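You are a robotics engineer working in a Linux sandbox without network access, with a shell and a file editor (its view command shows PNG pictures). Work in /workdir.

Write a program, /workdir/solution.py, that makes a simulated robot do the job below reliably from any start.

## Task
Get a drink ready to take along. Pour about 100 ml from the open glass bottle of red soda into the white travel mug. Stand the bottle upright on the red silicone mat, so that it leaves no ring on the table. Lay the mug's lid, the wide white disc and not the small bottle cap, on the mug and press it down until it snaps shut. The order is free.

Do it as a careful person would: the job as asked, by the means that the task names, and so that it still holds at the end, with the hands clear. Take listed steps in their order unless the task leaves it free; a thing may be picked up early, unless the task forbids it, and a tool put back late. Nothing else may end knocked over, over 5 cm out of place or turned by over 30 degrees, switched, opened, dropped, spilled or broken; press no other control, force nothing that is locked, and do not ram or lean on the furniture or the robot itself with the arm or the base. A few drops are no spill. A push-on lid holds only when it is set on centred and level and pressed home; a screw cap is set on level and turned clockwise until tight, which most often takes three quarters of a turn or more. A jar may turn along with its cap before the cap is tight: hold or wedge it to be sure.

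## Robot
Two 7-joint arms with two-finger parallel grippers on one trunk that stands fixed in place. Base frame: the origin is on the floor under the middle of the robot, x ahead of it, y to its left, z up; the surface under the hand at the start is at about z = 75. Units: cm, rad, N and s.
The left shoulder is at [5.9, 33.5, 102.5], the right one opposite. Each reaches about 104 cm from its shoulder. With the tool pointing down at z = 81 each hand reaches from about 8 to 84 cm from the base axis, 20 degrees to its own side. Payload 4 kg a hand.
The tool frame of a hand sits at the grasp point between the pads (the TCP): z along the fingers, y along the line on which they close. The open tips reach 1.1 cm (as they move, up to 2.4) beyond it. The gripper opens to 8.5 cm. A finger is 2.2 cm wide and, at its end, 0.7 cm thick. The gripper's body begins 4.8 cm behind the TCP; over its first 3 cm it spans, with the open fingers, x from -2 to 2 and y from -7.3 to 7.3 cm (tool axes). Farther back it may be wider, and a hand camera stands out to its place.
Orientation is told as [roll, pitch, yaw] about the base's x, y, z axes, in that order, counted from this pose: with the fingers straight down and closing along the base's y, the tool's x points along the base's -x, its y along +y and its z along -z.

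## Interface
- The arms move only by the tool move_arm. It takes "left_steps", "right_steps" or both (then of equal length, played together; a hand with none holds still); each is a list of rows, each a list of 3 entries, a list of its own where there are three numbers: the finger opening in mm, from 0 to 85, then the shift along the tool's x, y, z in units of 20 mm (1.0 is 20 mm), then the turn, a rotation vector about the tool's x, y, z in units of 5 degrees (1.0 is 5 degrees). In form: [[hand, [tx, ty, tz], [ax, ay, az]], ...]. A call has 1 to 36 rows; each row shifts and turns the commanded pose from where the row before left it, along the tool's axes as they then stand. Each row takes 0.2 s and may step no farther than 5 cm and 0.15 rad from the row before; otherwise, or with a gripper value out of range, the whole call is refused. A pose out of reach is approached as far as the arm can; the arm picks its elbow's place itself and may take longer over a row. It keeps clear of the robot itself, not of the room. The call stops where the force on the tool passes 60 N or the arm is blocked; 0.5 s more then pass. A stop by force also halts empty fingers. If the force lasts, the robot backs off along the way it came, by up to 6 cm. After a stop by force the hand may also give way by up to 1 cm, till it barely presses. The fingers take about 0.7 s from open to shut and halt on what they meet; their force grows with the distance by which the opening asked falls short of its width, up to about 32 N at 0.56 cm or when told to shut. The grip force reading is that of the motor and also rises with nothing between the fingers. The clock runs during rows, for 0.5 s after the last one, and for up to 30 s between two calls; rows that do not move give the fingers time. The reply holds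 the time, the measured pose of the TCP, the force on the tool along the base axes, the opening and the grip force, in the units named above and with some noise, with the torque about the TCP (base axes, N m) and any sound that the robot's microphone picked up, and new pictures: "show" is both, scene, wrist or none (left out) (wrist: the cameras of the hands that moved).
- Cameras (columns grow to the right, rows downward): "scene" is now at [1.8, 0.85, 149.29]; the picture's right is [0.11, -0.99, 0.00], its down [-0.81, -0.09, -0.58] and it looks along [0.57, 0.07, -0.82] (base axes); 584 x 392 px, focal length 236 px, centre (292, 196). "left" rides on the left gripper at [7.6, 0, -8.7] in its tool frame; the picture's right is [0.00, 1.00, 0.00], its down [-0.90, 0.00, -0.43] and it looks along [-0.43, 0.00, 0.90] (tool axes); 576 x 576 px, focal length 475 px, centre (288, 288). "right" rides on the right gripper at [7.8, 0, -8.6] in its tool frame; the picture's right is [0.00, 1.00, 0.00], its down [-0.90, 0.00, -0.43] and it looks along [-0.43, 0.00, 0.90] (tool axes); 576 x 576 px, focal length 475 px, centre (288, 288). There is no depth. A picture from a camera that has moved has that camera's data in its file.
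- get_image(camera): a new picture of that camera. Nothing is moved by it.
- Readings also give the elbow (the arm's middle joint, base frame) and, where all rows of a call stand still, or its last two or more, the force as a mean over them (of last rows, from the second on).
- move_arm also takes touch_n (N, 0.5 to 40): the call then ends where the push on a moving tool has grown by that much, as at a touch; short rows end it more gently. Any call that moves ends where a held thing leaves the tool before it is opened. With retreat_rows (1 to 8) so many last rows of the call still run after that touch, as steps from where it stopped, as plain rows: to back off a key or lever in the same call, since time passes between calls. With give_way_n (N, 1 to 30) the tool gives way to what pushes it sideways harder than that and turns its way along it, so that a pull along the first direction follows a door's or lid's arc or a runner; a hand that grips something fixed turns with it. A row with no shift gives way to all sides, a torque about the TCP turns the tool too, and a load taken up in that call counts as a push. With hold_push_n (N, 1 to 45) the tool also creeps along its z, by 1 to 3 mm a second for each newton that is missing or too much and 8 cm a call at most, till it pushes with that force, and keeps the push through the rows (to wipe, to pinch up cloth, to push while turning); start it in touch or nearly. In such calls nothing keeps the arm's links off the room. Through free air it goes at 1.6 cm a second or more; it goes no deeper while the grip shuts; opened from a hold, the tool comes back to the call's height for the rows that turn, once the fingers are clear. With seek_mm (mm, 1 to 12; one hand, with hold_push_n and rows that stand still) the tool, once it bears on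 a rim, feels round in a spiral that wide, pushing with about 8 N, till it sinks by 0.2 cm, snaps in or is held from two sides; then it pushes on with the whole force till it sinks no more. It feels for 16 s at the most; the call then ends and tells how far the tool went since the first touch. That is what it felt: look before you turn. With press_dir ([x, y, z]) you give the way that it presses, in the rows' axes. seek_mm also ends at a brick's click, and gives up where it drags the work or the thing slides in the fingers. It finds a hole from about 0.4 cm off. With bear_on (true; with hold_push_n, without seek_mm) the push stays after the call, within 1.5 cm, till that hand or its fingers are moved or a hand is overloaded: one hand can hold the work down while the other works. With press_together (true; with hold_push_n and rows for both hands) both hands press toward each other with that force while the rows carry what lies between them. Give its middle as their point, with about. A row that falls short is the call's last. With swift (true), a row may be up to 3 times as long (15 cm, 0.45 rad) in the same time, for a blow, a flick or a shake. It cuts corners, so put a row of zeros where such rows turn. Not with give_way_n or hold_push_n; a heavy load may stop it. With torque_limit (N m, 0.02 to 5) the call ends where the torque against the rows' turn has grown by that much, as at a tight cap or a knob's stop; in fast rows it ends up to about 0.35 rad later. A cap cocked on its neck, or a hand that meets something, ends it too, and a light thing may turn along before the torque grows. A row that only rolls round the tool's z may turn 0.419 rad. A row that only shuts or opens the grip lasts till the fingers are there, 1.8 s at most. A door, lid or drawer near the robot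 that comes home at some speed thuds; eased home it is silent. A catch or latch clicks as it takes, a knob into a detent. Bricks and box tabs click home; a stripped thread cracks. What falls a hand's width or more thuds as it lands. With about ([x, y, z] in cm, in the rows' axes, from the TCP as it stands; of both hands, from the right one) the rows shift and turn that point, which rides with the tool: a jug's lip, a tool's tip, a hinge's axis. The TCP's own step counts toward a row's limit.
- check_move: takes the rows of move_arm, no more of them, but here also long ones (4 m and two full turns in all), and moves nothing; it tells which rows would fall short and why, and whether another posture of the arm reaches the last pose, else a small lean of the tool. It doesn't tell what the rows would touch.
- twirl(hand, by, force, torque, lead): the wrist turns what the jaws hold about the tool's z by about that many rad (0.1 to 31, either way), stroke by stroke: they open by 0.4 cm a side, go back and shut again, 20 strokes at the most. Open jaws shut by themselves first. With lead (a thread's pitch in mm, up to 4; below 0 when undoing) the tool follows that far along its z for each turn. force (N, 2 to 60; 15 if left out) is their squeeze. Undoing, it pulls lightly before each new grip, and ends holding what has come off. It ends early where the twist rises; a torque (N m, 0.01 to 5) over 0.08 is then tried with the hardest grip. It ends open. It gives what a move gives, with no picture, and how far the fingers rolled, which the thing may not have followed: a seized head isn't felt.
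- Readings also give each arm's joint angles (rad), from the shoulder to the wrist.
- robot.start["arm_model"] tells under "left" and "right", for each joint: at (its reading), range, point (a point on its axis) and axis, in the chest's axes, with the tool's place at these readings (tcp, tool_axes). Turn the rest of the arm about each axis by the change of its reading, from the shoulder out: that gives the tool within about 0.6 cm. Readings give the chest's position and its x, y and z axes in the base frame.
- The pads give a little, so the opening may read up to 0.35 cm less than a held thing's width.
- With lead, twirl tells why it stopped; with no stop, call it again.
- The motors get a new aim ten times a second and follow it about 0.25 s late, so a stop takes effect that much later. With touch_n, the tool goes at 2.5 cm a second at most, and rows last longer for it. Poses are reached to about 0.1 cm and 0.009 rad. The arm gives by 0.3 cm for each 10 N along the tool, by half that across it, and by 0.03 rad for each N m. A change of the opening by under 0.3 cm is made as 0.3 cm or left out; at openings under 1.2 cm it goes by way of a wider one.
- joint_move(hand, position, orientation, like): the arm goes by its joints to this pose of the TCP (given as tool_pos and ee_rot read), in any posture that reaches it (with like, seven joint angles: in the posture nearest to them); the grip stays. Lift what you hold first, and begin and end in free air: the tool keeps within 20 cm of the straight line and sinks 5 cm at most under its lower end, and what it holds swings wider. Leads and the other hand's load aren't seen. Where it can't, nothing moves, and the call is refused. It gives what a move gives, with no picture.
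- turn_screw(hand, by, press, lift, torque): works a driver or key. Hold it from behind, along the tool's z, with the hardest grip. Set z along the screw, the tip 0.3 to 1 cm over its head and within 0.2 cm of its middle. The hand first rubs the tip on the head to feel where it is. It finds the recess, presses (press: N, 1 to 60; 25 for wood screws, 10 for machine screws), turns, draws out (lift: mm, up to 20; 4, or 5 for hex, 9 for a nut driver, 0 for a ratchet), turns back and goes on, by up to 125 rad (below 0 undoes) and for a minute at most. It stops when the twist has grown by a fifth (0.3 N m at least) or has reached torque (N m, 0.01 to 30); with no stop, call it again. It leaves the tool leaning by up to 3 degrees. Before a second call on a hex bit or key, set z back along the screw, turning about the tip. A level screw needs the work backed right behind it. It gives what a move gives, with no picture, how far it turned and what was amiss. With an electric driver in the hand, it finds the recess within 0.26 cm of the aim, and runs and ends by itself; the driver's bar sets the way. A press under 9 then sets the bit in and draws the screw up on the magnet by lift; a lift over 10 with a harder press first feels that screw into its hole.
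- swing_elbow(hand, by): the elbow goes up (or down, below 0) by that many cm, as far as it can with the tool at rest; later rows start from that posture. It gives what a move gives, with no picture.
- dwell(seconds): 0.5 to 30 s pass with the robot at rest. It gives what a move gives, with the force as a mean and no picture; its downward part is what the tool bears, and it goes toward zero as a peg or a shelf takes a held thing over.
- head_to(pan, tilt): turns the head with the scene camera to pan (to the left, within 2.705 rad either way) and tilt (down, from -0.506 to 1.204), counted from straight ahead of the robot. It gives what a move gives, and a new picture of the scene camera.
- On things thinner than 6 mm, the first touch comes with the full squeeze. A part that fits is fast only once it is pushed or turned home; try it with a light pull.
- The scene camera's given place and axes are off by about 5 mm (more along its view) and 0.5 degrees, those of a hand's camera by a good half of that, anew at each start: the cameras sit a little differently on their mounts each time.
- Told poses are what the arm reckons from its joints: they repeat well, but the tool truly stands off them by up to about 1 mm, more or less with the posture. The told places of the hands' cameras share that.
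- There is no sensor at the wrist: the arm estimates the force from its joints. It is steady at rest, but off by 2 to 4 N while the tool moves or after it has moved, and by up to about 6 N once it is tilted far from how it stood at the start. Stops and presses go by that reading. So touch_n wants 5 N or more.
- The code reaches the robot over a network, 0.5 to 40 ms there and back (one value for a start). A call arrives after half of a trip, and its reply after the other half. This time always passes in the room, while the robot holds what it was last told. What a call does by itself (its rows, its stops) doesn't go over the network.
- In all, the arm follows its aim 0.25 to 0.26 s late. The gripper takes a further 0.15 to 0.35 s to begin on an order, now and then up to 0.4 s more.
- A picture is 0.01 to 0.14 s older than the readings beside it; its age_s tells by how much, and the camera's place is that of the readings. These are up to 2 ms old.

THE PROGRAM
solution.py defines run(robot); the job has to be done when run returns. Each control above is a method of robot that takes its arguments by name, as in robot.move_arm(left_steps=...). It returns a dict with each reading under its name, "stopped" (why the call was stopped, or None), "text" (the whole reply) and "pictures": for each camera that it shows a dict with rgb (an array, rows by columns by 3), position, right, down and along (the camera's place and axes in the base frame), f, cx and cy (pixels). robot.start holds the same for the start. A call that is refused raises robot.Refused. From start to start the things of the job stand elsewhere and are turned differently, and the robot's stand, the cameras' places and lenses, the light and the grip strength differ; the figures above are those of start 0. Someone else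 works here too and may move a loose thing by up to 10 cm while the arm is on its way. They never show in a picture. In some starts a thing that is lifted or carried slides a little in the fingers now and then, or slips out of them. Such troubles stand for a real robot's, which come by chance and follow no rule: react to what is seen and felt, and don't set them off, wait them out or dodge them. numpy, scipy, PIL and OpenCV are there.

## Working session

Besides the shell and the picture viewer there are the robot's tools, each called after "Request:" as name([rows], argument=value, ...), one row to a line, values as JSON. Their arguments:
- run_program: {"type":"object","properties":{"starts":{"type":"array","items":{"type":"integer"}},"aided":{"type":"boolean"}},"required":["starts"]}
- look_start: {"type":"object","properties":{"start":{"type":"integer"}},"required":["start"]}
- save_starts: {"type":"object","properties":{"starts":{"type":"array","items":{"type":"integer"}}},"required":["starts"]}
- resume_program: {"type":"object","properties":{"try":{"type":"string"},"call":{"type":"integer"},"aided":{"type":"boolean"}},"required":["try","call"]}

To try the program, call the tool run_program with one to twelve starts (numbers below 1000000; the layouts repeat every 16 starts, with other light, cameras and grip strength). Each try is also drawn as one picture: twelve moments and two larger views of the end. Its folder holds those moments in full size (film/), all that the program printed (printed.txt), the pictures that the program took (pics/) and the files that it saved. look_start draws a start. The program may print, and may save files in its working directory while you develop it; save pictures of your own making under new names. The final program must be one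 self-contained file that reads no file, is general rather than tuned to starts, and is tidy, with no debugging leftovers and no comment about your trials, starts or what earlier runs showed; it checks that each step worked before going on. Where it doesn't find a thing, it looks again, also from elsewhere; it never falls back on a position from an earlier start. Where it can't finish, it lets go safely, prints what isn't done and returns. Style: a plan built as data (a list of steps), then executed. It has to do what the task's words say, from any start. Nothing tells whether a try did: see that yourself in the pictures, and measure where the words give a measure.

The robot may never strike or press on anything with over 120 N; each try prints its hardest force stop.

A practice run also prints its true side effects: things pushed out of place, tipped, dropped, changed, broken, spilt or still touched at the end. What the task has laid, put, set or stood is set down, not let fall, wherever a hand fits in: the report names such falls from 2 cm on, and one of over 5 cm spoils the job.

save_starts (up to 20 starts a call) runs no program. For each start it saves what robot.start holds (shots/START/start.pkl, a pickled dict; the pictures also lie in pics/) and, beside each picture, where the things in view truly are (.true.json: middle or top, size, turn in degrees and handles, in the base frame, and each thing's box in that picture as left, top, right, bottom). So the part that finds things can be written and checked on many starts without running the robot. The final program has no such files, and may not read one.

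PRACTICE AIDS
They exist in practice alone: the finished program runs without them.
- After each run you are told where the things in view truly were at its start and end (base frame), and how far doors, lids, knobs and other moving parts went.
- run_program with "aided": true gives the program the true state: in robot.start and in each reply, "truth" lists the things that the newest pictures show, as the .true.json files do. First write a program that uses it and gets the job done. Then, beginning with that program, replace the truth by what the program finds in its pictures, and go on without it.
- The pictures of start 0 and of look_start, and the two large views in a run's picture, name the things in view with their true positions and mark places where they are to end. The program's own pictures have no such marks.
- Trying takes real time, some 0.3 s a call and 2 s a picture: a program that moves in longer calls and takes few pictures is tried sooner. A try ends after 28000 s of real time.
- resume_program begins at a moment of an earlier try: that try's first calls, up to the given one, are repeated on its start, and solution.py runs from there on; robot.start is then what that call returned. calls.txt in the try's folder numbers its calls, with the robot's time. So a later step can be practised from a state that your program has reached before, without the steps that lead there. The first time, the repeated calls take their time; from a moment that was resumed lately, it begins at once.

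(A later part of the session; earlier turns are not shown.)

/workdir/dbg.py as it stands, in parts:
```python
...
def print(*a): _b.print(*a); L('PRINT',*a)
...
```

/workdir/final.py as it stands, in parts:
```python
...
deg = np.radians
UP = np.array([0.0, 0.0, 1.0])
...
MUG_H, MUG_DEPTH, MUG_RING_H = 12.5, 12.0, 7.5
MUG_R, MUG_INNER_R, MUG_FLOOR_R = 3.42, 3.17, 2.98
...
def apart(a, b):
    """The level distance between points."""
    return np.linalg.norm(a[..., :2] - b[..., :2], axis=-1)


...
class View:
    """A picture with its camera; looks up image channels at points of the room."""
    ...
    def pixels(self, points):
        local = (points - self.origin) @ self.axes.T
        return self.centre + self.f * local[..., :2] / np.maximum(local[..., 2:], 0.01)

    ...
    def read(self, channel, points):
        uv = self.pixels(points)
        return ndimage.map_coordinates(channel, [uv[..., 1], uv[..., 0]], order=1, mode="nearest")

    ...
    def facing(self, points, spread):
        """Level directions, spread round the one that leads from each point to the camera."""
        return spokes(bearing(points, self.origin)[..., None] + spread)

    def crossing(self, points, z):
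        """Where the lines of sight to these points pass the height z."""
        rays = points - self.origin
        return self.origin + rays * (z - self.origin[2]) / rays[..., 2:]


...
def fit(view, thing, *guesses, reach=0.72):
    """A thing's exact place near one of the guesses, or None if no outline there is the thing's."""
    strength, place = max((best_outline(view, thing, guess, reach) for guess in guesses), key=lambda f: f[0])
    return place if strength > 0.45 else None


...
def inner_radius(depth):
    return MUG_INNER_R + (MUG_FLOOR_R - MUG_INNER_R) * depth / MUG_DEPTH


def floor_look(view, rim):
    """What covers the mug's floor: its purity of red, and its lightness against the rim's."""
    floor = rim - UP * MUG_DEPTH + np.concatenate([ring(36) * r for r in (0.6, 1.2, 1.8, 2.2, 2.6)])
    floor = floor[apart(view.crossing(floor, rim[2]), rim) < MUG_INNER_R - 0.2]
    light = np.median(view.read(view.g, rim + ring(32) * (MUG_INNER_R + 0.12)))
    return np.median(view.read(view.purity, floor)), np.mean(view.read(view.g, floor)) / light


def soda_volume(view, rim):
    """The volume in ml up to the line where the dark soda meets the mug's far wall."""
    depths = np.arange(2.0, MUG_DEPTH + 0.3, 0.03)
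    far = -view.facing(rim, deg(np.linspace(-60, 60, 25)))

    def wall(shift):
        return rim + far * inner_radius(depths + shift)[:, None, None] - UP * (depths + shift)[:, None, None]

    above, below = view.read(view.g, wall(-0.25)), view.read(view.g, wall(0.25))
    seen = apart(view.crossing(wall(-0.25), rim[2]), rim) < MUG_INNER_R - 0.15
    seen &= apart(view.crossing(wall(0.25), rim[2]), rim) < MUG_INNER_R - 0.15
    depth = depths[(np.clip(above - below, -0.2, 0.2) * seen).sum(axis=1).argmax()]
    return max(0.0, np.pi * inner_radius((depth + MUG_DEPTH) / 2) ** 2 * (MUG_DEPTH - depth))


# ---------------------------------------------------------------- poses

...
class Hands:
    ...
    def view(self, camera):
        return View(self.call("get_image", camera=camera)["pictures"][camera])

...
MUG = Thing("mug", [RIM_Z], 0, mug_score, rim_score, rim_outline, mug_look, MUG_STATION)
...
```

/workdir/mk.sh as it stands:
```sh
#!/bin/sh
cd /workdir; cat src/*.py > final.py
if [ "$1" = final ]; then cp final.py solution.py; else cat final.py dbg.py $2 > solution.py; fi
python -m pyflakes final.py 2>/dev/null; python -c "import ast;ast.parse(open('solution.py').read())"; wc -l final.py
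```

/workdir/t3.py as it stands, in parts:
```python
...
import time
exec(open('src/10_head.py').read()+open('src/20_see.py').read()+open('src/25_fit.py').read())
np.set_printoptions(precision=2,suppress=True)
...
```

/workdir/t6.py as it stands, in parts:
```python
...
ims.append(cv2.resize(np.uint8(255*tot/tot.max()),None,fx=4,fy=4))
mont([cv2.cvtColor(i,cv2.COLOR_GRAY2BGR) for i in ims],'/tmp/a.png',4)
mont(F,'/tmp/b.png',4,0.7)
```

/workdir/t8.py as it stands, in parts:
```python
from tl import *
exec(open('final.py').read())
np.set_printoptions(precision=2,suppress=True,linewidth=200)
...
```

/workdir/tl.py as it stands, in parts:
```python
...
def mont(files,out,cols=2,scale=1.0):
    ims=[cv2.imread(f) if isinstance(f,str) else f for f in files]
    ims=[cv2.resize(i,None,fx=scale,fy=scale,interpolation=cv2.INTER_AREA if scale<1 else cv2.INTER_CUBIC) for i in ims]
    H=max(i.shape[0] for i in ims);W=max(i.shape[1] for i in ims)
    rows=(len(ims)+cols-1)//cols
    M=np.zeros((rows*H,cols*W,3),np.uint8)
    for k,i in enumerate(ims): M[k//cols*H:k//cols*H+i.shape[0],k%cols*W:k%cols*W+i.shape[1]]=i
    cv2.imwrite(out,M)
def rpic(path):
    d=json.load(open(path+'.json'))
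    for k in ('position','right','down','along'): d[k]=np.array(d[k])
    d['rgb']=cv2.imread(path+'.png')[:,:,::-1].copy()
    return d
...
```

```bash
cd /workdir && cut -c1-210 runs/010_start1/log.txt | grep -v "get_image\|dwell" | sed 's/  */ /g' | awk '!/fit mug/ || NR<70' 
```

```text
== choose_spot
1 t11.3 joint l 0 [41.99, 46.03, 108.01] w 8.5 F [-3.0, -4.3, -0.2] q [-1.16 0.75 -0.14 1.76 2.13 -1.85 -0.58] 
2 t26.2 joint r 0 [32.95, -37.97, 116.02] w 8.5 F [-1.5, 0.3, 0.4] q [-0.07 -0.1 0.1 1.58 0.01 1.65 -2.44] 
3 head_to {'pan': 0.0, 'tilt': 0.9} 
== take_neck
4 head_to {'pan': 0.0, 'tilt': 0.9} 
5 t34.1 move_ r 16 [62.9, -6.2, 101.68] w 8.5 F [-1.3, -2.0, 0.8] q [ 0.14 0.47 -0.22 1.54 -0.36 0.64 -2.35] 
 fit bottle [70.8 4.4 75. ] truth [70.5, 4.9, 85.6] -> [70.63 4.4 75.08]
7 t36.8 move_ r 10 [70.65, 4.42, 94.97] w 8.5 F [-2.2, -1.1, 1.6] q [ 0.3 0.76 -0.19 1.3 -0.38 0.49 -2.37] 
8 t39.0 move_ r 4 [70.63, 4.46, 94.99] w 2.76 F [-2.5, -0.6, 1.4] q [ 0.3 0.76 -0.19 1.3 -0.38 0.49 -2.37] 
9 t40.6 move_ r 9 [69.61, 3.81, 104.69] w 0.0 F [-0.6, -1.2, 0.8] q [ 0.33 0.64 -0.14 1.19 -0.32 0.7 -2.5 ] stopped in row 6 (right hand): the held thing left the tool; the commanded pose is now the 
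PRINT Setback in take_neck: the right hand was stopped in row 6 (right hand): the held thing left the tool; the commanded pose is now the measured one.
11 t44.3 move_ r 4 [69.62, 3.82, 104.69] w 8.47 F [-0.6, -1.0, 0.8] q [ 0.32 0.64 -0.14 1.19 -0.32 0.7 -2.5 ] 
== choose_spot
12 t47.7 joint r 0 [32.98, -38.0, 115.97] w 8.47 F [-1.4, -1.3, -0.4] q [-0.05 -0.1 0.12 1.58 0.01 1.65 -2.45] 
13 head_to {'pan': 0.0, 'tilt': 0.9} 
== take_neck
14 t53.9 move_ r 16 [61.86, -6.08, 101.76] w 8.47 F [-2.1, -1.8, 0.6] q [ 0.15 0.46 -0.21 1.56 -0.38 0.65 -2.33] 
 fit bottle [71.03 4.2 75. ] truth [70.7, 4.8, 85.6] -> [70.84 4.26 75.1 ]
16 t56.6 move_ r 10 [70.8, 4.32, 94.98] w 8.47 F [-2.2, -2.1, 1.7] q [ 0.29 0.76 -0.21 1.3 -0.37 0.48 -2.37] 
17 t59.0 move_ r 4 [70.8, 4.33, 95.01] w 2.76 F [-3.0, -1.5, 1.0] q [ 0.29 0.76 -0.21 1.3 -0.37 0.48 -2.37] 
18 t61.3 move_ r 9 [68.28, 2.74, 109.4] w 2.73 F [-1.1, -0.8, -4.8] q [ 0.34 0.57 -0.1 1.16 -0.34 0.8 -2.51] 
== stand_by_neck
19 t65.0 move_ r 15 [49.57, 29.61, 109.35] w 2.73 F [-0.1, -1.7, -5.4] q [ 0.77 0.69 -0.16 0.94 -0.24 0.89 -2.6 ] 
20 t67.0 move_ r 7 [49.69, 29.56, 98.45] w 2.73 F [-0.5, -0.8, -3.2] q [ 0.73 0.77 -0.23 1.17 -0.25 0.6 -2.5 ] 
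21 t71.5 move_ r 24 [49.67, 29.64, 95.75] w 2.73 F [-0.5, -1.9, -1.4] q [ 0.72 0.79 -0.23 1.22 -0.27 0.53 -2.47] {'touch_n': 8} stopped in row 20 (right hand): the force on the tool changed by as much as was
22 t73.9 move_ r 4 [49.71, 29.67, 95.73] w 8.5 F [-0.5, -2.5, 0.3] q [ 0.72 0.8 -0.23 1.21 -0.27 0.53 -2.47] 
23 t75.2 move_ r 4 [48.1, 23.39, 103.39] w 8.5 F [-1.3, -0.7, -0.6] q [ 0.64 0.59 -0.26 1.34 -0.3 0.62 -2.44] 
24 t84.5 joint r 0 [32.97, -38.0, 115.97] w 8.5 F [-1.4, -1.1, 0.4] q [-0.1 -0.1 0.08 1.59 0.01 1.65 0.53] 
== check_bottle
25 t86.4 move_ l 7 [46.0, 43.1, 88.83] w 8.5 F [-2.0, -5.3, -1.2] q [-0.98 1.21 -0.14 1.54 2.24 -1.72 -0.38] 
 fit bottle [50.2 29.6 75.4] truth [49.9, 30.0, 86.0] -> [50.21 29.37 74.94]
 stands_on_mat -> True
== watch_mug
27 head_to {'pan': 0.0, 'tilt': 0.9} 
28 t91.5 move_ r 13 [51.89, -16.69, 100.94] w 8.5 F [-2.3, -2.4, 0.6] q [-0.2 0.35 -0.1 1.9 -0.98 0.95 1.95] 
 fit mug [53.6 -7.2 87.5] truth [54.0, -7.2, 81.3] -> [53.67 -7.33 87.76]
30 t92.5 move_ r 1 [50.38, -16.37, 100.96] w 8.5 F [-0.4, 0.0, 1.6] q [-0.21 0.32 -0.11 1.95 -0.99 0.94 1.98] 
 fit mug [53.67 -7.33 87.76] truth [54.0, -7.2, 81.3] -> [53.65 -7.31 87.72]
 floor_look -> [0.08 0.24]
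== take_body
32 t93.4 move_ l 1 [46.62, 42.84, 88.89] w 8.5 F [-3.6, -4.4, -0.1] q [-0.97 1.21 -0.14 1.54 2.23 -1.71 -0.4 ] 
 fit bottle [50.21 29.77 75.4 ] truth [49.9, 30.0, 86.0] -> [50.18 29.35 74.9 ]
 stands_on_mat -> True
34 t96.1 move_ l 10 [50.19, 29.33, 83.88] w 8.5 F [-2.0, -3.4, -0.4] q [-0.8 1.3 -0.25 1.72 2.07 -1.42 -0.23] 
35 t98.0 move_ l 4 [50.15, 29.35, 83.92] w 5.92 F [-4.6, -4.5, -0.9] q [-0.8 1.29 -0.25 1.72 2.07 -1.42 -0.23] 
 band_top -> 1.2700000000000031
37 t100.4 move_ l 9 [50.15, 29.36, 97.99] w 5.92 F [-1.1, -4.1, -5.2] q [-0.83 0.96 -0.29 1.85 2.02 -1.49 -0.41] 
== pour
 fit mug [53.65 -7.31 87.72] truth [54.0, -7.2, 81.3] -> [53.65 -7.33 87.75]
 floor_look -> [0.08 0.25]
 tilt 58.00 (now 0.01) grip_h 8.50
 tilt 0.00 (now 0.01) grip_h 8.50
39 t104.5 move_ l 17 [41.26, -7.36, 97.86] w 5.92 F [-3.1, -3.6, -4.6] q [-0.18 1.02 -0.62 2.11 1.44 -1.04 -0.03] 
 band_top -> 1.300000000000003
 fit mug [53.65 -7.33 87.75] truth [54.0, -7.2, 81.3] -> [53.65 -7.3 87.72]
 floor_look -> [0.08 0.25]
 tilt 58.00 (now 0.01) grip_h 8.47
43 t112.1 move_ l 17 [41.48, -7.32, 89.55] w 5.92 F [-1.8, -3.3, -5.6] q [-0.18 1.26 -0.6 2.05 1.47 -1.01 -0.87] 
 band_top -> 1.2400000000000029
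 tilt 61.00 (now 57.91) grip_h 8.53
45 t115.3 move_ l 13 [41.24, -7.32, 89.46] w 5.92 F [-3.4, -4.7, -3.4] q [-0.18 1.26 -0.6 2.05 1.47 -1.01 -0.91] 
 fit mug [53.65 -7.3 87.72] truth [54.0, -7.2, 81.3] -> [53.65 -7.31 87.72]
 floor_look -> [0.08 0.25]
 band_top -> 1.2400000000000029
 tilt 64.00 (now 60.72) grip_h 8.53
49 t122.2 move_ l 13 [40.95, -7.27, 89.46] w 5.88 F [-2.2, -3.3, -4.0] q [-0.18 1.27 -0.6 2.06 1.47 -1.01 -0.95] 
 fit mug [53.65 -7.31 87.72] truth [54.0, -7.2, 81.3] -> [53.65 -7.3 87.72]
 floor_look -> [0.08 0.25]
 band_top -> 1.2700000000000031
 tilt 67.00 (now 63.82) grip_h 8.50
53 t129.0 move_ l 13 [40.67, -7.26, 89.45] w 5.88 F [-1.9, -5.4, -4.5] q [-0.19 1.27 -0.61 2.07 1.46 -1. -0.99] 
 floor_look -> [0.08 0.25]
 band_top -> 1.2700000000000031
 tilt 70.00 (now 66.91) grip_h 8.50
57 t135.9 move_ l 13 [40.55, -7.25, 89.48] w 5.88 F [-1.9, -4.3, -4.6] q [-0.19 1.27 -0.61 2.08 1.46 -1. -1.04] 
 floor_look -> [0.08 0.26]
 band_top -> 1.300000000000003
 tilt 73.00 (now 70.00) grip_h 8.47
61 t142.8 move_ l 13 [40.29, -7.24, 89.46] w 5.88 F [-2.5, -5.1, -3.7] q [-0.19 1.28 -0.61 2.08 1.45 -1. -1.07] 
 floor_look -> [0.08 0.26]
 band_top -> 1.300000000000003
 tilt 76.00 (now 72.81) grip_h 8.47
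65 t149.6 move_ l 13 [40.24, -7.31, 89.52] w 5.88 F [-1.6, -5.8, -3.6] q [-0.19 1.28 -0.62 2.09 1.45 -0.99 -1.12] 
 floor_look -> [0.08 0.27]
 band_top -> 1.2700000000000031
 tilt 79.00 (now 76.02) grip_h 8.50
69 t156.4 move_ l 13 [40.24, -7.29, 89.52] w 5.88 F [-2.2, -4.0, -4.0] q [-0.19 1.28 -0.61 2.08 1.45 -1. -1.17] 
 floor_look -> [0.08 0.26]
 band_top -> 1.300000000000003
 tilt 82.00 (now 78.60) grip_h 8.47
73 t163.3 move_ l 13 [40.06, -7.27, 89.48] w 5.88 F [-3.3, -3.1, -3.3] q [-0.19 1.27 -0.61 2.09 1.44 -0.99 -1.22] 
 floor_look -> [0.08 0.28]
 band_top -> 1.300000000000003
 tilt 85.00 (now 81.92) grip_h 8.47
77 t170.1 move_ l 13 [40.06, -7.26, 89.74] w 5.88 F [-0.3, -5.7, -4.2] q [-0.2 1.27 -0.62 2.09 1.45 -0.99 -1.28] 
 floor_look -> [0.07 0.55]
 floor_look -> [0.07 0.57]
 floor_look -> [0.07 0.57]
 floor_look -> [0.58 0.05]
 soda_volume -> 44.16693715376872
 floor_look -> [0.59 0.05]
 soda_volume -> 49.27756105150189
 floor_look -> [0.53 0.06]
 soda_volume -> 49.27756105150189
 band_top -> 1.2700000000000031
 tilt 86.95 (now 84.90) grip_h 8.50
91 t195.3 move_ l 9 [40.11, -7.27, 90.24] w 5.84 F [-3.4, -1.3, -3.2] q [-0.2 1.26 -0.63 2.1 1.44 -0.99 -1.32] 
 floor_look -> [0.61 0.04]
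 soda_volume -> 68.0993199846939
 floor_look -> [0.6 0.04]
 soda_volume -> 68.95794975928288
 band_top -> 0.2500000000000018
 tilt 88.14 (now 86.91) grip_h 9.52
97 t205.4 move_ l 6 [41.15, -7.25, 90.57] w 5.84 F [-2.9, -3.2, -2.5] q [-0.2 1.24 -0.63 2.07 1.46 -0.98 -1.39] 
 floor_look -> [0.6 0.04]
 soda_volume -> 87.91602195705666
 floor_look -> [0.6 0.04]
 soda_volume -> 91.3769800202282
 floor_look -> [0.6 0.04]
 soda_volume -> 74.97590344069326
 floor_look -> [0.58 0.04]
 soda_volume -> 91.3769800202282
 floor_look -> [0.58 0.05]
 soda_volume -> 74.97590344069326
 floor_look -> [0.59 0.05]
 soda_volume -> 74.97590344069326
 band_top -> 0.280000000000002
 tilt 89.11 (now 87.82) grip_h 9.49
111 t229.8 move_ l 5 [41.12, -7.26, 90.75] w 5.84 F [-3.3, -4.4, -2.9] q [-0.2 1.24 -0.64 2.07 1.46 -0.98 -1.41] 
 floor_look -> [0.57 0.05]
 soda_volume -> 101.78580532643286
 floor_look -> [0.61 0.04]
 soda_volume -> 111.36146084122423
 floor_look -> [0.6 0.04]
 soda_volume -> 111.36146084122423
PRINT The mug holds 111 ml.
== stand_by_body
 tilt 58.00 (now 88.80) grip_h 9.49
 tilt 58.00 (now 88.80) grip_h 9.49
 tilt 0.00 (now 88.80) grip_h 9.49
118 t247.1 move_ l 24 [42.26, -7.37, 97.99] w 5.84 F [-1.4, -4.3, -4.4] q [-0.19 1.03 -0.64 2.08 1.46 -1.03 -0.06] 
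119 t251.0 move_ l 17 [50.02, 29.4, 98.02] w 5.84 F [-3.3, -5.3, -2.7] q [-0.85 0.97 -0.33 1.85 2.04 -1.47 -0.42] 
120 t252.9 move_ l 7 [50.15, 29.38, 87.6] w 5.84 F [-1.5, -5.1, -3.5] q [-0.82 1.21 -0.28 1.77 2.08 -1.41 -0.28] 
121 t256.8 move_ l 29 [50.18, 29.29, 84.95] w 5.84 F [-3.3, -2.6, -1.6] q [-0.81 1.27 -0.27 1.74 2.08 -1.41 -0.25] {'touch_n': 8} stopped in row 17 (left hand): the force on the tool changed by as much as wa
122 t258.6 move_ l 4 [50.17, 29.29, 84.95] w 8.47 F [-2.6, -3.2, 0.5] q [-0.81 1.27 -0.27 1.74 2.08 -1.41 -0.25] 
123 t260.1 move_ l 5 [48.1, 37.02, 84.94] w 8.47 F [-3.9, -7.2, -2.4] q [-0.92 1.28 -0.2 1.62 2.19 -1.55 -0.32] 
== check_bottle
124 t261.4 move_ l 3 [46.49, 42.88, 88.95] w 8.47 F [-1.9, -4.6, -0.3] q [-0.99 1.21 -0.17 1.55 2.24 -1.7 -0.41] 
 fit bottle [50.38 29.75 75.4 ] truth [50.0, 30.1, 86.0] -> [50.26 29.63 74.95]
 stands_on_mat -> True
== park_left
126 t263.7 move_ l 8 [43.88, 52.6, 101.95] w 8.47 F [-1.3, -4.7, -0.9] q [-1.23 1.06 -0.38 1.34 2.34 -1.89 -0.78] 
127 t265.5 joint l 0 [41.97, 46.01, 107.99] w 8.47 F [-1.3, -4.4, -1.6] q [-1.16 0.76 -0.14 1.76 2.14 -1.85 -0.58] 
== take_lid
128 t270.4 joint r 0 [33.03, -38.02, 116.0] w 8.5 F [-1.5, 0.0, -0.2] q [-0.16 -0.09 0.03 1.58 0. 1.66 0.54] 
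129 head_to {'pan': 0.0, 'tilt': 0.9} 
130 t277.3 move_ r 15 [39.85, 2.08, 101.35] w 8.5 F [-1.1, -1.1, 1.4] q [ 0.41 0.22 -0.47 1.85 0.19 0.66 -0.17] 
 fit lid [54. 0.2 76. ] truth [42.0, 5.0, 75.5] -> [41.78 5.11 75.81]
132 t280.4 move_ r 8 [50.42, -16.41, 100.95] w 8.5 F [-1.3, -1.8, 0.3] q [-0.96 0.68 -1.29 1.93 -0.11 0.57 1.2 ] 
134 t283.5 move_ r 10 [41.78, 5.16, 99.94] w 8.5 F [-1.1, -1.3, 0.0] q [ 0.52 0.61 -0.55 1.25 0.31 1.37 -0.23] 
135 t285.4 move_ r 7 [41.76, 5.11, 81.07] w 8.5 F [-0.9, -0.3, 0.7] q [ 0.53 0.82 -0.48 1.53 0.44 0.9 -0.33] 
 fit lid [41.78 5.11 76. ] truth [42.0, 5.0, 75.5] -> [41.84 5.17 76.17]
137 t286.8 move_ r 3 [41.89, 5.2, 77.69] w 8.5 F [0.4, -0.9, 0.0] q [ 0.56 0.87 -0.44 1.55 0.47 0.82 -0.36] 
138 t289.9 move_ r 12 [41.87, 5.27, 76.04] w 8.5 F [-1.8, -0.7, 1.0] q [ 0.56 0.9 -0.43 1.56 0.47 0.79 -0.37] {'touch_n': 8} stopped in row 12 (right hand): the force on the tool changed by as much as was 
139 t290.6 move_ r 1 [41.86, 5.2, 76.49] w 8.5 F [-2.2, -1.5, -1.4] q [ 0.56 0.89 -0.43 1.56 0.47 0.8 -0.37] 
140 t292.4 move_ r 4 [41.89, 5.24, 76.63] w 7.0 F [-1.9, -1.8, 1.1] q [ 0.56 0.89 -0.43 1.56 0.47 0.8 -0.37] 
141 t294.7 move_ r 9 [41.92, 5.3, 93.39] w 7.0 F [-1.6, 1.6, -0.9] q [ 0.52 0.66 -0.52 1.38 0.34 1.18 -0.26] 
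== lay_lid
142 t296.4 move_ r 6 [49.24, -9.8, 96.58] w 7.0 F [-1.3, -0.2, -1.0] q [ 0.2 0.55 -0.47 1.45 0.26 1.21 -0.2 ] 
 fit lid [49.24 -9.8 96.38] truth [49.1, -9.8, 95.7] -> [49.04 -9.58 96.34]
144 t298.4 move_ r 5 [54.05, -7.06, 90.45] w 7.0 F [-0.7, -2.1, -0.5] q [ 0.26 0.72 -0.43 1.34 0.3 1.14 -0.21] 
145 t299.1 move_ r 1 [54.18, -7.18, 90.58] w 7.0 F [-1.4, -1.5, -0.8] q [ 0.26 0.72 -0.43 1.33 0.3 1.15 -0.21] 
146 t301.9 move_ r 17 [54.18, -7.2, 89.07] w 7.0 F [-0.8, -0.9, 1.0] q [ 0.26 0.74 -0.42 1.35 0.3 1.11 -0.22] {'touch_n': 8} stopped in row 11 (right hand): the force on the tool changed by as much as was 
147 t303.8 move_ r 4 [54.18, -7.2, 89.07] w 8.5 F [-0.3, -0.7, 0.4] q [ 0.26 0.74 -0.42 1.35 0.3 1.11 -0.22] 
148 t305.6 move_ r 6 [49.12, -9.68, 96.52] w 8.5 F [0.2, -0.7, 1.0] q [ 0.22 0.54 -0.45 1.46 0.25 1.2 -0.2 ] 
 fit lid [53.92 -6.95 88.76] truth [54.0, -7.2, 88.1] -> [53.97 -6.95 88.84]
== press_lid
150 t308.1 move_ r 4 [49.15, -9.65, 96.5] w 0.0 F [0.4, -0.6, 0.9] q [ 0.22 0.54 -0.45 1.46 0.25 1.2 -0.2 ] 
151 t309.5 move_ r 4 [53.97, -6.97, 92.04] w 0.0 F [-1.4, 0.0, 1.1] q [ 0.27 0.7 -0.41 1.31 0.29 1.19 -0.2 ] 
152 t312.0 move_ r 11 [54.01, -6.93, 91.03] w 0.0 F [-0.8, -0.2, 1.6] q [ 0.27 0.71 -0.41 1.33 0.29 1.16 -0.21] {'touch_n': 8} stopped in row 10 (right hand): the force on the tool changed by as much as was
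153 t316.2 move_ r 18 [54.05, -6.88, 91.01] w 0.0 F [-7.2, -4.4, 38.2] q [ 0.28 0.71 -0.41 1.33 0.29 1.15 -0.21] {'hold_push_n': 38} 
154 t317.3 move_ r 3 [53.84, -7.03, 92.47] w 0.0 F [-2.7, 1.1, -2.8] q [ 0.28 0.69 -0.41 1.31 0.28 1.19 -0.2 ] 
155 t318.2 move_ r 2 [53.92, -6.86, 94.93] w 0.0 F [-2.0, 0.3, -1.2] q [ 0.28 0.68 -0.41 1.26 0.27 1.25 -0.19] 
156 t320.6 move_ r 4 [53.92, -6.92, 94.89] w 8.5 F [-1.5, 0.1, -0.7] q [ 0.28 0.67 -0.41 1.27 0.27 1.25 -0.18] 
== park_right
157 t321.7 move_ r 3 [53.89, -6.84, 102.0] w 8.5 F [-0.9, -0.4, -0.5] q [ 0.29 0.63 -0.41 1.11 0.24 1.45 -0.16] 
158 t324.4 joint r 0 [32.92, -38.05, 115.98] w 8.5 F [0.1, 0.0, -1.0] q [-0.16 -0.1 0.02 1.59 0. 1.65 0.53] 
PRINT The drink is ready.
```

View /workdir/runs/010_start1/film.png

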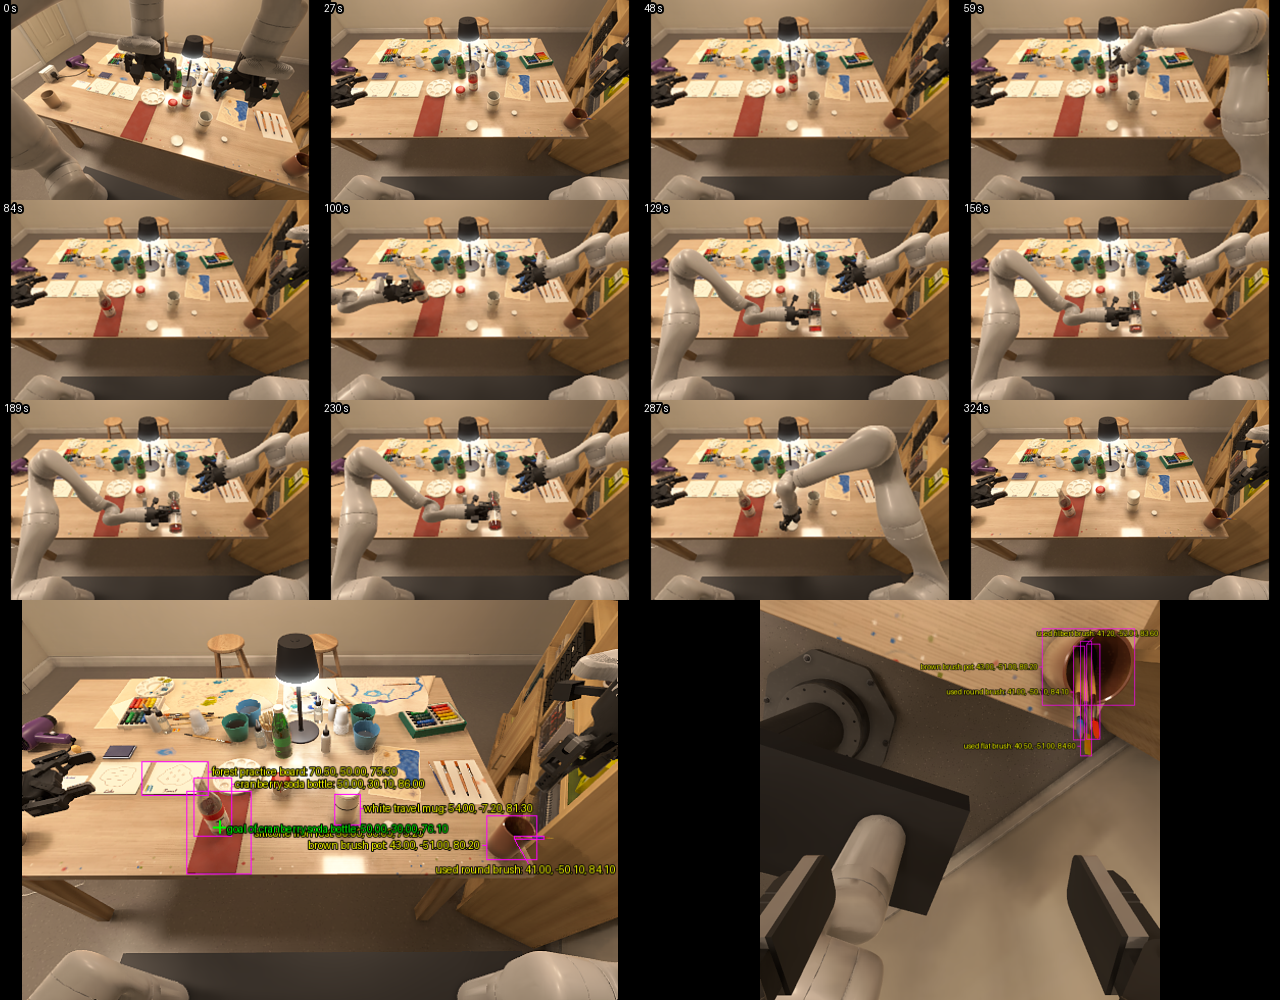

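```bash
cd /workdir && grep -n heard runs/010_start1/log.txt | sed 's/.*\(t[0-9.]* move\).*\(heard.*\)/\1 \2/'; cat > t7.py <<'EOF'
from tl import *
import sys
exec(open('final.py').read())
np.set_printoptions(precision=2,suppress=True,linewidth=200)
F=sorted(glob.glob(f'runs/{sys.argv[1]}/pics/*right.png'))
g=np.array([float(x) for x in sys.argv[2:4]]+[87.5])
ims=[]
for f in F:
    p=rpic(f[:-4]); v=View(p); rim=fit(v,MUG,g)
    if rim is None or floor_look(v,rim)[0]<0.3: continue
    u=v.pixels(rim).astype(int); im=p['rgb'][u[1]-15:u[1]+60,u[0]-50:u[0]+50,::-1].copy()
    im=cv2.resize(im,None,fx=4,fy=4,interpolation=cv2.INTER_CUBIC)
    cv2.putText(im,f[-13:-10]+' %.0f'%soda_volume(v,rim),(2,14),0,0.6,(255,255,255),2); ims.append(im)
mont(ims[-16:],'/tmp/a.png',4)
EOF
python t7.py 010_start1 54 -7.2
```

```text
t312.0 move heard: snap']
numpy/_core/fromnumeric.py:3860: RuntimeWarning: Mean of empty slice.
  return _methods._mean(a, axis=axis, dtype=dtype,
numpy/_core/_methods.py:144: RuntimeWarning: invalid value encountered in divide
  ret = ret.dtype.type(ret / rcount)
```

View /tmp/a.png

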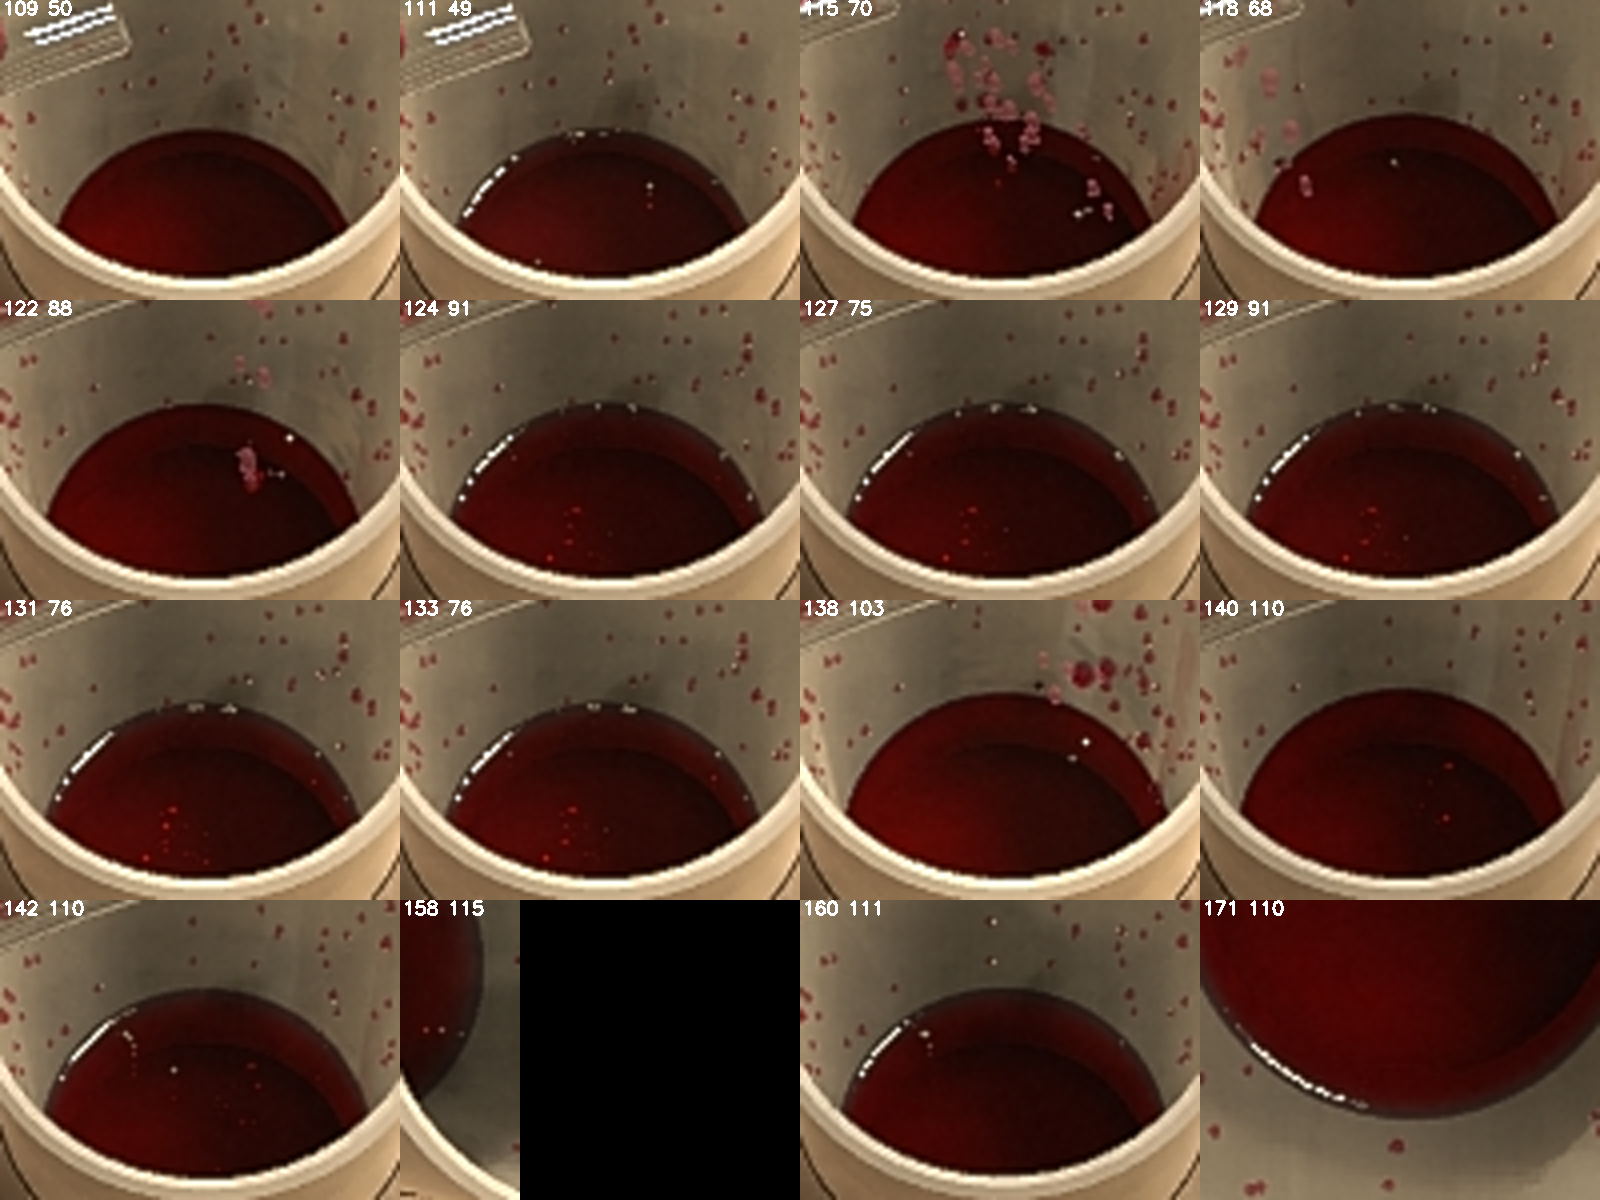

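```bash
cd /workdir && python - <<'EOF'
p='src/25_fit.py'; s=open(p).read()
a=s.index('def soda_volume')
s=s[:a]+'''def soda_volume(view, rim):
    """The volume in ml up to the line where the mug's far wall darkens into the soda."""
    depths = np.arange(2.0, MUG_DEPTH + 0.6, 0.03)
    far = -view.facing(rim, deg(np.linspace(-60, 60, 25)))

    def wall(depths):
        return rim + far * inner_radius(depths)[:, None, None] - UP * depths[:, None, None]

    hidden = apart(view.crossing(wall(depths), rim[2]), rim) > MUG_INNER_R - 0.15
    shade = (view.read(view.g, wall(depths)) + 0.01) / (view.read(view.g, wall(depths - 0.8)) + 0.01)
    shade = np.ma.median(np.ma.array(shade, mask=hidden), axis=1).filled(1)
    depth = depths[(shade > 0.7) & (depths < depths[shade.argmin()])].max(initial=depths[0])
    return max(0.0, np.pi * inner_radius((depth + MUG_DEPTH) / 2) ** 2 * (MUG_DEPTH - depth))


'''
open(p,'w').write(s)
EOF
./mk.sh dbg; cat > t9.py <<'EOF'
from tl import *
import sys
exec(open('final.py').read())
warnings.simplefilter('ignore')
for run,x,y in [('005_start1',54,-7.2),('010_start1',54,-7.2),('009_start1',54,-7.2)]:
    o=[]
    for f in sorted(glob.glob(f'runs/{run}/pics/*right.png')):
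        v=View(rpic(f[:-4])); rim=fit(v,MUG,np.array([x,y,87.5]))
        if rim is not None and (floor_look(v,rim)[0]>0.3 or run[2]=='9'): o.append((f[-13:-10],round(soda_volume(v,rim))))
    print(run,o)
EOF
python t9.py
```

```text
957 final.py
005_start1 [('140', 78), ('146', 78), ('151', 79), ('157', 79), ('159', 80), ('163', 80), ('168', 81), ('172', 80), ('176', 81), ('181', 82), ('185', 81)]
010_start1 [('106', 48), ('109', 51), ('111', 51), ('115', 69), ('118', 73), ('122', 88), ('124', 89), ('127', 87), ('129', 88), ('131', 87), ('133', 88), ('138', 104), ('140', 109), ('142', 108), ('160', 109), ('171', 107)]
009_start1 [('000', 44), ('007', 0), ('010', 1), ('012', 1), ('014', 3), ('016', 4), ('018', 4), ('021', 3)]
```

```bash
cd /workdir && cat > sm.py <<'EOF'
import sys,re,glob,numpy as np
for d in sorted(glob.glob(f'runs/{sys.argv[1]}_start*'),key=lambda s:int(s.split('start')[1])):
    L=open(d+'/log.txt').read().split('\n'); print('#',d)
    o=[];last=None;tilt=None;qs={'l':[],'r':[]}
    for l in L:
        m=re.match(r'\s+tilt ([\d.]+) .*grip_h ([\d.]+)',l)
        if m:
            if last is not None: o.append(f'{tilt:.1f}:{last:.0f}'); last=None
            tilt=float(m[1]); gh=m[2]
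        m=re.match(r'\s+soda_volume -> ([\d.]+)',l)
        if m: last=float(m[1])
        m=re.match(r'\d+ t[\d.]+ \w+ (\w) .* q \[(.*?)\]',l)
        if m: qs[m[1]].append([float(x) for x in m[2].split()])
        if 'heard' in l: o.append(l.split()[0]+':'+l[l.index('heard')+7:-2])
        if l.startswith('PRINT Set'): o.append('!'+l[17:120])
    print('  ',' '.join(o),'gh',gh if tilt is not None else '')
    print('   qmax',{h:np.abs(q).max(axis=0).round(1).tolist() for h,q in qs.items() if q})
EOF
python sm.py 010
```

```text
# runs/010_start1
   !take_neck: the right hand was stopped in row 6 (right hand): the held thing left the tool; the commande 85.0:49 87.0:69 88.1:75 89.1:111 152:snap gh 9.49
   qmax {'l': [1.2, 1.3, 0.6, 2.1, 2.3, 1.9, 1.4], 'r': [1.0, 0.9, 1.3, 2.0, 1.0, 1.7, 2.6]}
```

Request:
run_program(starts=[0,4,10,15], aided=true)

```text
start 0: the program ran to its end; ended at 264 s after 135 calls; force stops 0; side effects: none; picture: runs/011_start0/film.png
truly, at the start (base frame, cm): cranberry soda bottle middle [92.3, -12.3, 85.6], turned 168.0 degrees; white travel mug middle [56.2, 13.7, 81.3], turned -76.0 degrees; silicone iron rest middle [55.0, 25.0, 75.2], turned 180.0 degrees; used flat brush middle [45.5, -56.0, 84.6], turned 180.0 degrees; used round brush middle [46.0, -55.1, 84.1], turned -180.0 degrees; used filbert brush middle [46.2, -57.0, 83.6], turned 180.0 degrees; brown brush pot middle [48.0, -56.0, 80.2], turned 180.0 degrees; model grass packet middle [63.5, -83.0, 88.5], turned 137.0 degrees; model grass packet middle [70.6, -86.9, 88.5], turned 155.0 degrees; narrow brown brush middle [73.6, -56.8, 75.4], turned -1.0 degrees; orange-spotted paper towel middle [73.5, -53.5, 75.0], its own corners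 [[83.1, -45.5, 75.0], [63.1, -46.6, 75.0], [63.9, -61.5, 75.0], [83.9, -60.5, 75.0]], 100% lying open; green mounting board middle [61.6, -92.6, 82.7], turned 151.0 degrees; medium brown brush middle [74.6, -52.9, 75.5], turned -1.0 degrees
truly, at the end (base frame, cm): cranberry soda bottle middle [48.9, 24.8, 86.0], turned -152.0 degrees; white travel mug middle [56.2, 13.7, 81.3], turned -76.0 degrees; silicone iron rest middle [55.0, 25.0, 75.2], turned 180.0 degrees; used round brush middle [46.0, -55.1, 84.1], turned -180.0 degrees; used flat brush middle [45.5, -56.0, 84.6], turned 180.0 degrees; used filbert brush middle [46.2, -57.0, 83.6], turned 180.0 degrees; mug lid middle [56.2, 13.7, 88.0], turned 173.0 degrees; brown brush pot middle [48.0, -56.0, 80.2], turned 180.0 degrees
truly, parts that move: dial turns from 0 (shut) to 355 (open) degrees: 0 at the start, 0 to 0 on the way, 0 at the end
The mug holds 97 ml.
The drink is ready.

start 4: the program ran to its end; ended at 286 s after 142 calls; force stops 0; side effects: none; picture: runs/011_start4/film.png
truly, at the start (base frame, cm): cranberry soda bottle middle [62.5, -13.8, 85.6], turned 52.0 degrees; white travel mug middle [68.4, -2.9, 81.3], turned -81.0 degrees; silicone iron rest middle [45.0, 20.0, 75.2], turned 180.0 degrees; bottle cap middle [45.0, -30.0, 75.6], turned 180.0 degrees; mug lid middle [37.0, -5.0, 75.5], turned 180.0 degrees; dial middle [60.0, 3.0, 79.8], turned to 0.0 degrees (shut 0.0, open 355.0)
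truly, at the end (base frame, cm): cranberry soda bottle middle [44.1, 18.0, 86.0], turned 88.0 degrees; white travel mug middle [68.6, -2.8, 81.3], turned -81.0 degrees; silicone iron rest middle [45.0, 20.0, 75.2], turned 180.0 degrees; used round brush middle [36.0, -60.1, 84.1], turned -180.0 degrees; used flat brush middle [35.5, -61.0, 84.6], turned 180.0 degrees; forest practice board middle [65.5, 40.0, 75.3], turned -90.0 degrees; used filbert brush middle [36.2, -62.0, 83.6], turned 180.0 degrees; bottle cap middle [45.0, -30.0, 75.6], turned 180.0 degrees; lake practice board middle [65.5, 60.0, 75.3], turned -90.0 degrees; brown brush pot middle [38.0, -61.0, 80.2], turned 180.0 degrees; stoneware jar middle [40.0, 80.0, 80.2], turned 180.0 degrees
truly, parts that move: dial turns from 0 (shut) to 355 (open) degrees: 0 at the start, 0 to 0 on the way, 0 at the end; lamp button slides from 0 (shut) to 2 (open) mm: -0 at the start, -0 to -0 on the way, -0 at the end
The mug holds 103 ml.
The drink is ready.

start 10: the program ran to its end; ended at 133 s after 54 calls; force stops 0; side effects: none; picture: runs/011_start10/film.png
truly, at the start (base frame, cm): cranberry soda bottle middle [62.7, -16.6, 85.6], turned 93.0 degrees; white travel mug middle [35.4, -20.9, 81.3], turned -147.0 degrees; silicone iron rest middle [45.0, 15.0, 75.2], turned 180.0 degrees; bottle cap middle [45.0, -35.0, 75.6], turned 180.0 degrees; mug lid middle [37.0, -10.0, 75.5], turned 180.0 degrees; used round brush middle [36.0, -65.1, 84.1], turned -180.0 degrees; small painted cloth middle [68.5, -41.2, 75.1], its own corners [[82.5, -35.5, 75.0], [57.9, -30.3, 75.1], [54.5, -46.9, 75.0], [79.0, -52.1, 75.0]], 100% lying open; dial middle [60.0, -2.0, 79.8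], turned to 0.0 degrees (shut 0.0, open 355.0)
truly, at the end (base frame, cm): cranberry soda bottle middle [44.0, 15.2, 86.0], turned 119.0 degrees; white travel mug middle [35.4, -20.9, 81.3], turned -147.0 degrees; silicone iron rest middle [45.0, 15.0, 75.2], turned 180.0 degrees; bottle cap middle [45.0, -35.0, 75.6], turned 180.0 degrees; mug lid middle [37.0, -10.0, 75.5], turned 180.0 degrees; stoneware jar middle [40.0, 75.0, 80.2], turned 180.0 degrees; lake practice board middle [65.5, 55.0, 75.3], turned -90.0 degrees; used round brush middle [36.0, -65.1, 84.1], turned -180.0 degrees; forest practice board middle [65.5, 35.0, 75.3], turned -90.0 degrees; brown brush pot middle [38.0, -66.0, 80.2], turned 180.0 degrees
truly, parts that move: dial turns from 0 (shut) to 355 (open) degrees: 0 at the start, 0 to 0 on the way, 0 at the end
Setback in watch_mug: the right hand falls 1.5 cm short of its aim.
Setback in watch_mug: the right hand falls 1.6 cm short of its aim.
Setback in watch_mug: the right hand falls 1.5 cm short of its aim.
Setback in watch_mug: the right hand falls 1.5 cm short of its aim.
Setback in watch_mug: the right hand falls 1.3 cm short of its aim.
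Setback in watch_mug: the right hand falls 1.4 cm short of its aim.
Not done: pour 100 ml into the mug; snap the lid onto the mug.

start 15: the program ran to its end; ended at 288 s after 156 calls; force stops 0; side effects: none; picture: runs/011_start15/film.png
truly, at the start (base frame, cm): cranberry soda bottle middle [92.3, -12.3, 85.6], turned 168.0 degrees; white travel mug middle [73.0, -15.1, 81.3], turned -42.0 degrees; silicone iron rest middle [55.0, 25.0, 75.2], turned 180.0 degrees; mug lid middle [47.0, 0.0, 75.5], turned 180.0 degrees; dial middle [70.0, 8.0, 79.8], turned to 0.0 degrees (shut 0.0, open 355.0); kitchen timer middle [70.0, 8.0, 76.7], turned -90.0 degrees; bottle cap middle [55.0, -25.0, 75.6], turned 180.0 degrees
truly, at the end (base frame, cm): cranberry soda bottle middle [56.5, 25.8, 86.0], turned -149.0 degrees; white travel mug middle [73.0, -15.1, 81.3], turned -42.0 degrees; silicone iron rest middle [55.1, 25.0, 75.2], turned 180.0 degrees; small painted cloth middle [78.5, -31.2, 75.1], its own corners [[92.5, -25.5, 75.0], [67.9, -20.3, 75.1], [64.5, -36.9, 75.0], [89.0, -42.1, 75.0]], 100% lying open; bottle cap middle [55.0, -25.0, 75.6], turned 180.0 degrees; nozzle cap middle [88.9, -6.8, 85.0], turned 180.0 degrees; spare water cup middle [92.5, -21.5, 78.7], turned -160.0 degrees; blue brush middle [74.9, -44.5, 75.3], turned 7.0 degrees; white squeeze bottle middle [88.9, -6.8, 79.4], turned 180.0 degrees; broad brown brush middle [75.0, -48.4, 75.6], turned 0.0 degrees; clear plastic cup middle [101.1, -13.0, 82.0], turned 180.0 degrees; clear plastic cup middle [101.1, -13.0, 81.6], turned 180.0 degrees; clear plastic cup middle [101.1, -13.0, 81.2], turned 180.0 degrees; clear plastic cup middle [101.1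, -13.0, 80.9], turned 180.0 degrees; medium brown brush middle [74.6, -52.9, 75.5], turned -1.0 degrees; bottle cap middle [87.3, 8.6, 94.5], turned 170.0 degrees
truly, parts that move: dial turns from 0 (shut) to 355 (open) degrees: 0 at the start, 0 to 0 on the way, 0 at the end
Setback in pour: the bottle has slid too far in the hand.
Setback in pour: the bottle has slid too far in the hand.
Setback in pour: the bottle has slid too far in the hand.
Setback in pour: the bottle has slid too far in the hand.
Setback in pour: the bottle has slid too far in the hand.
Setback in pour: the bottle has slid too far in the hand.
Not done: pour 100 ml into the mug; snap the lid onto the mug.
```

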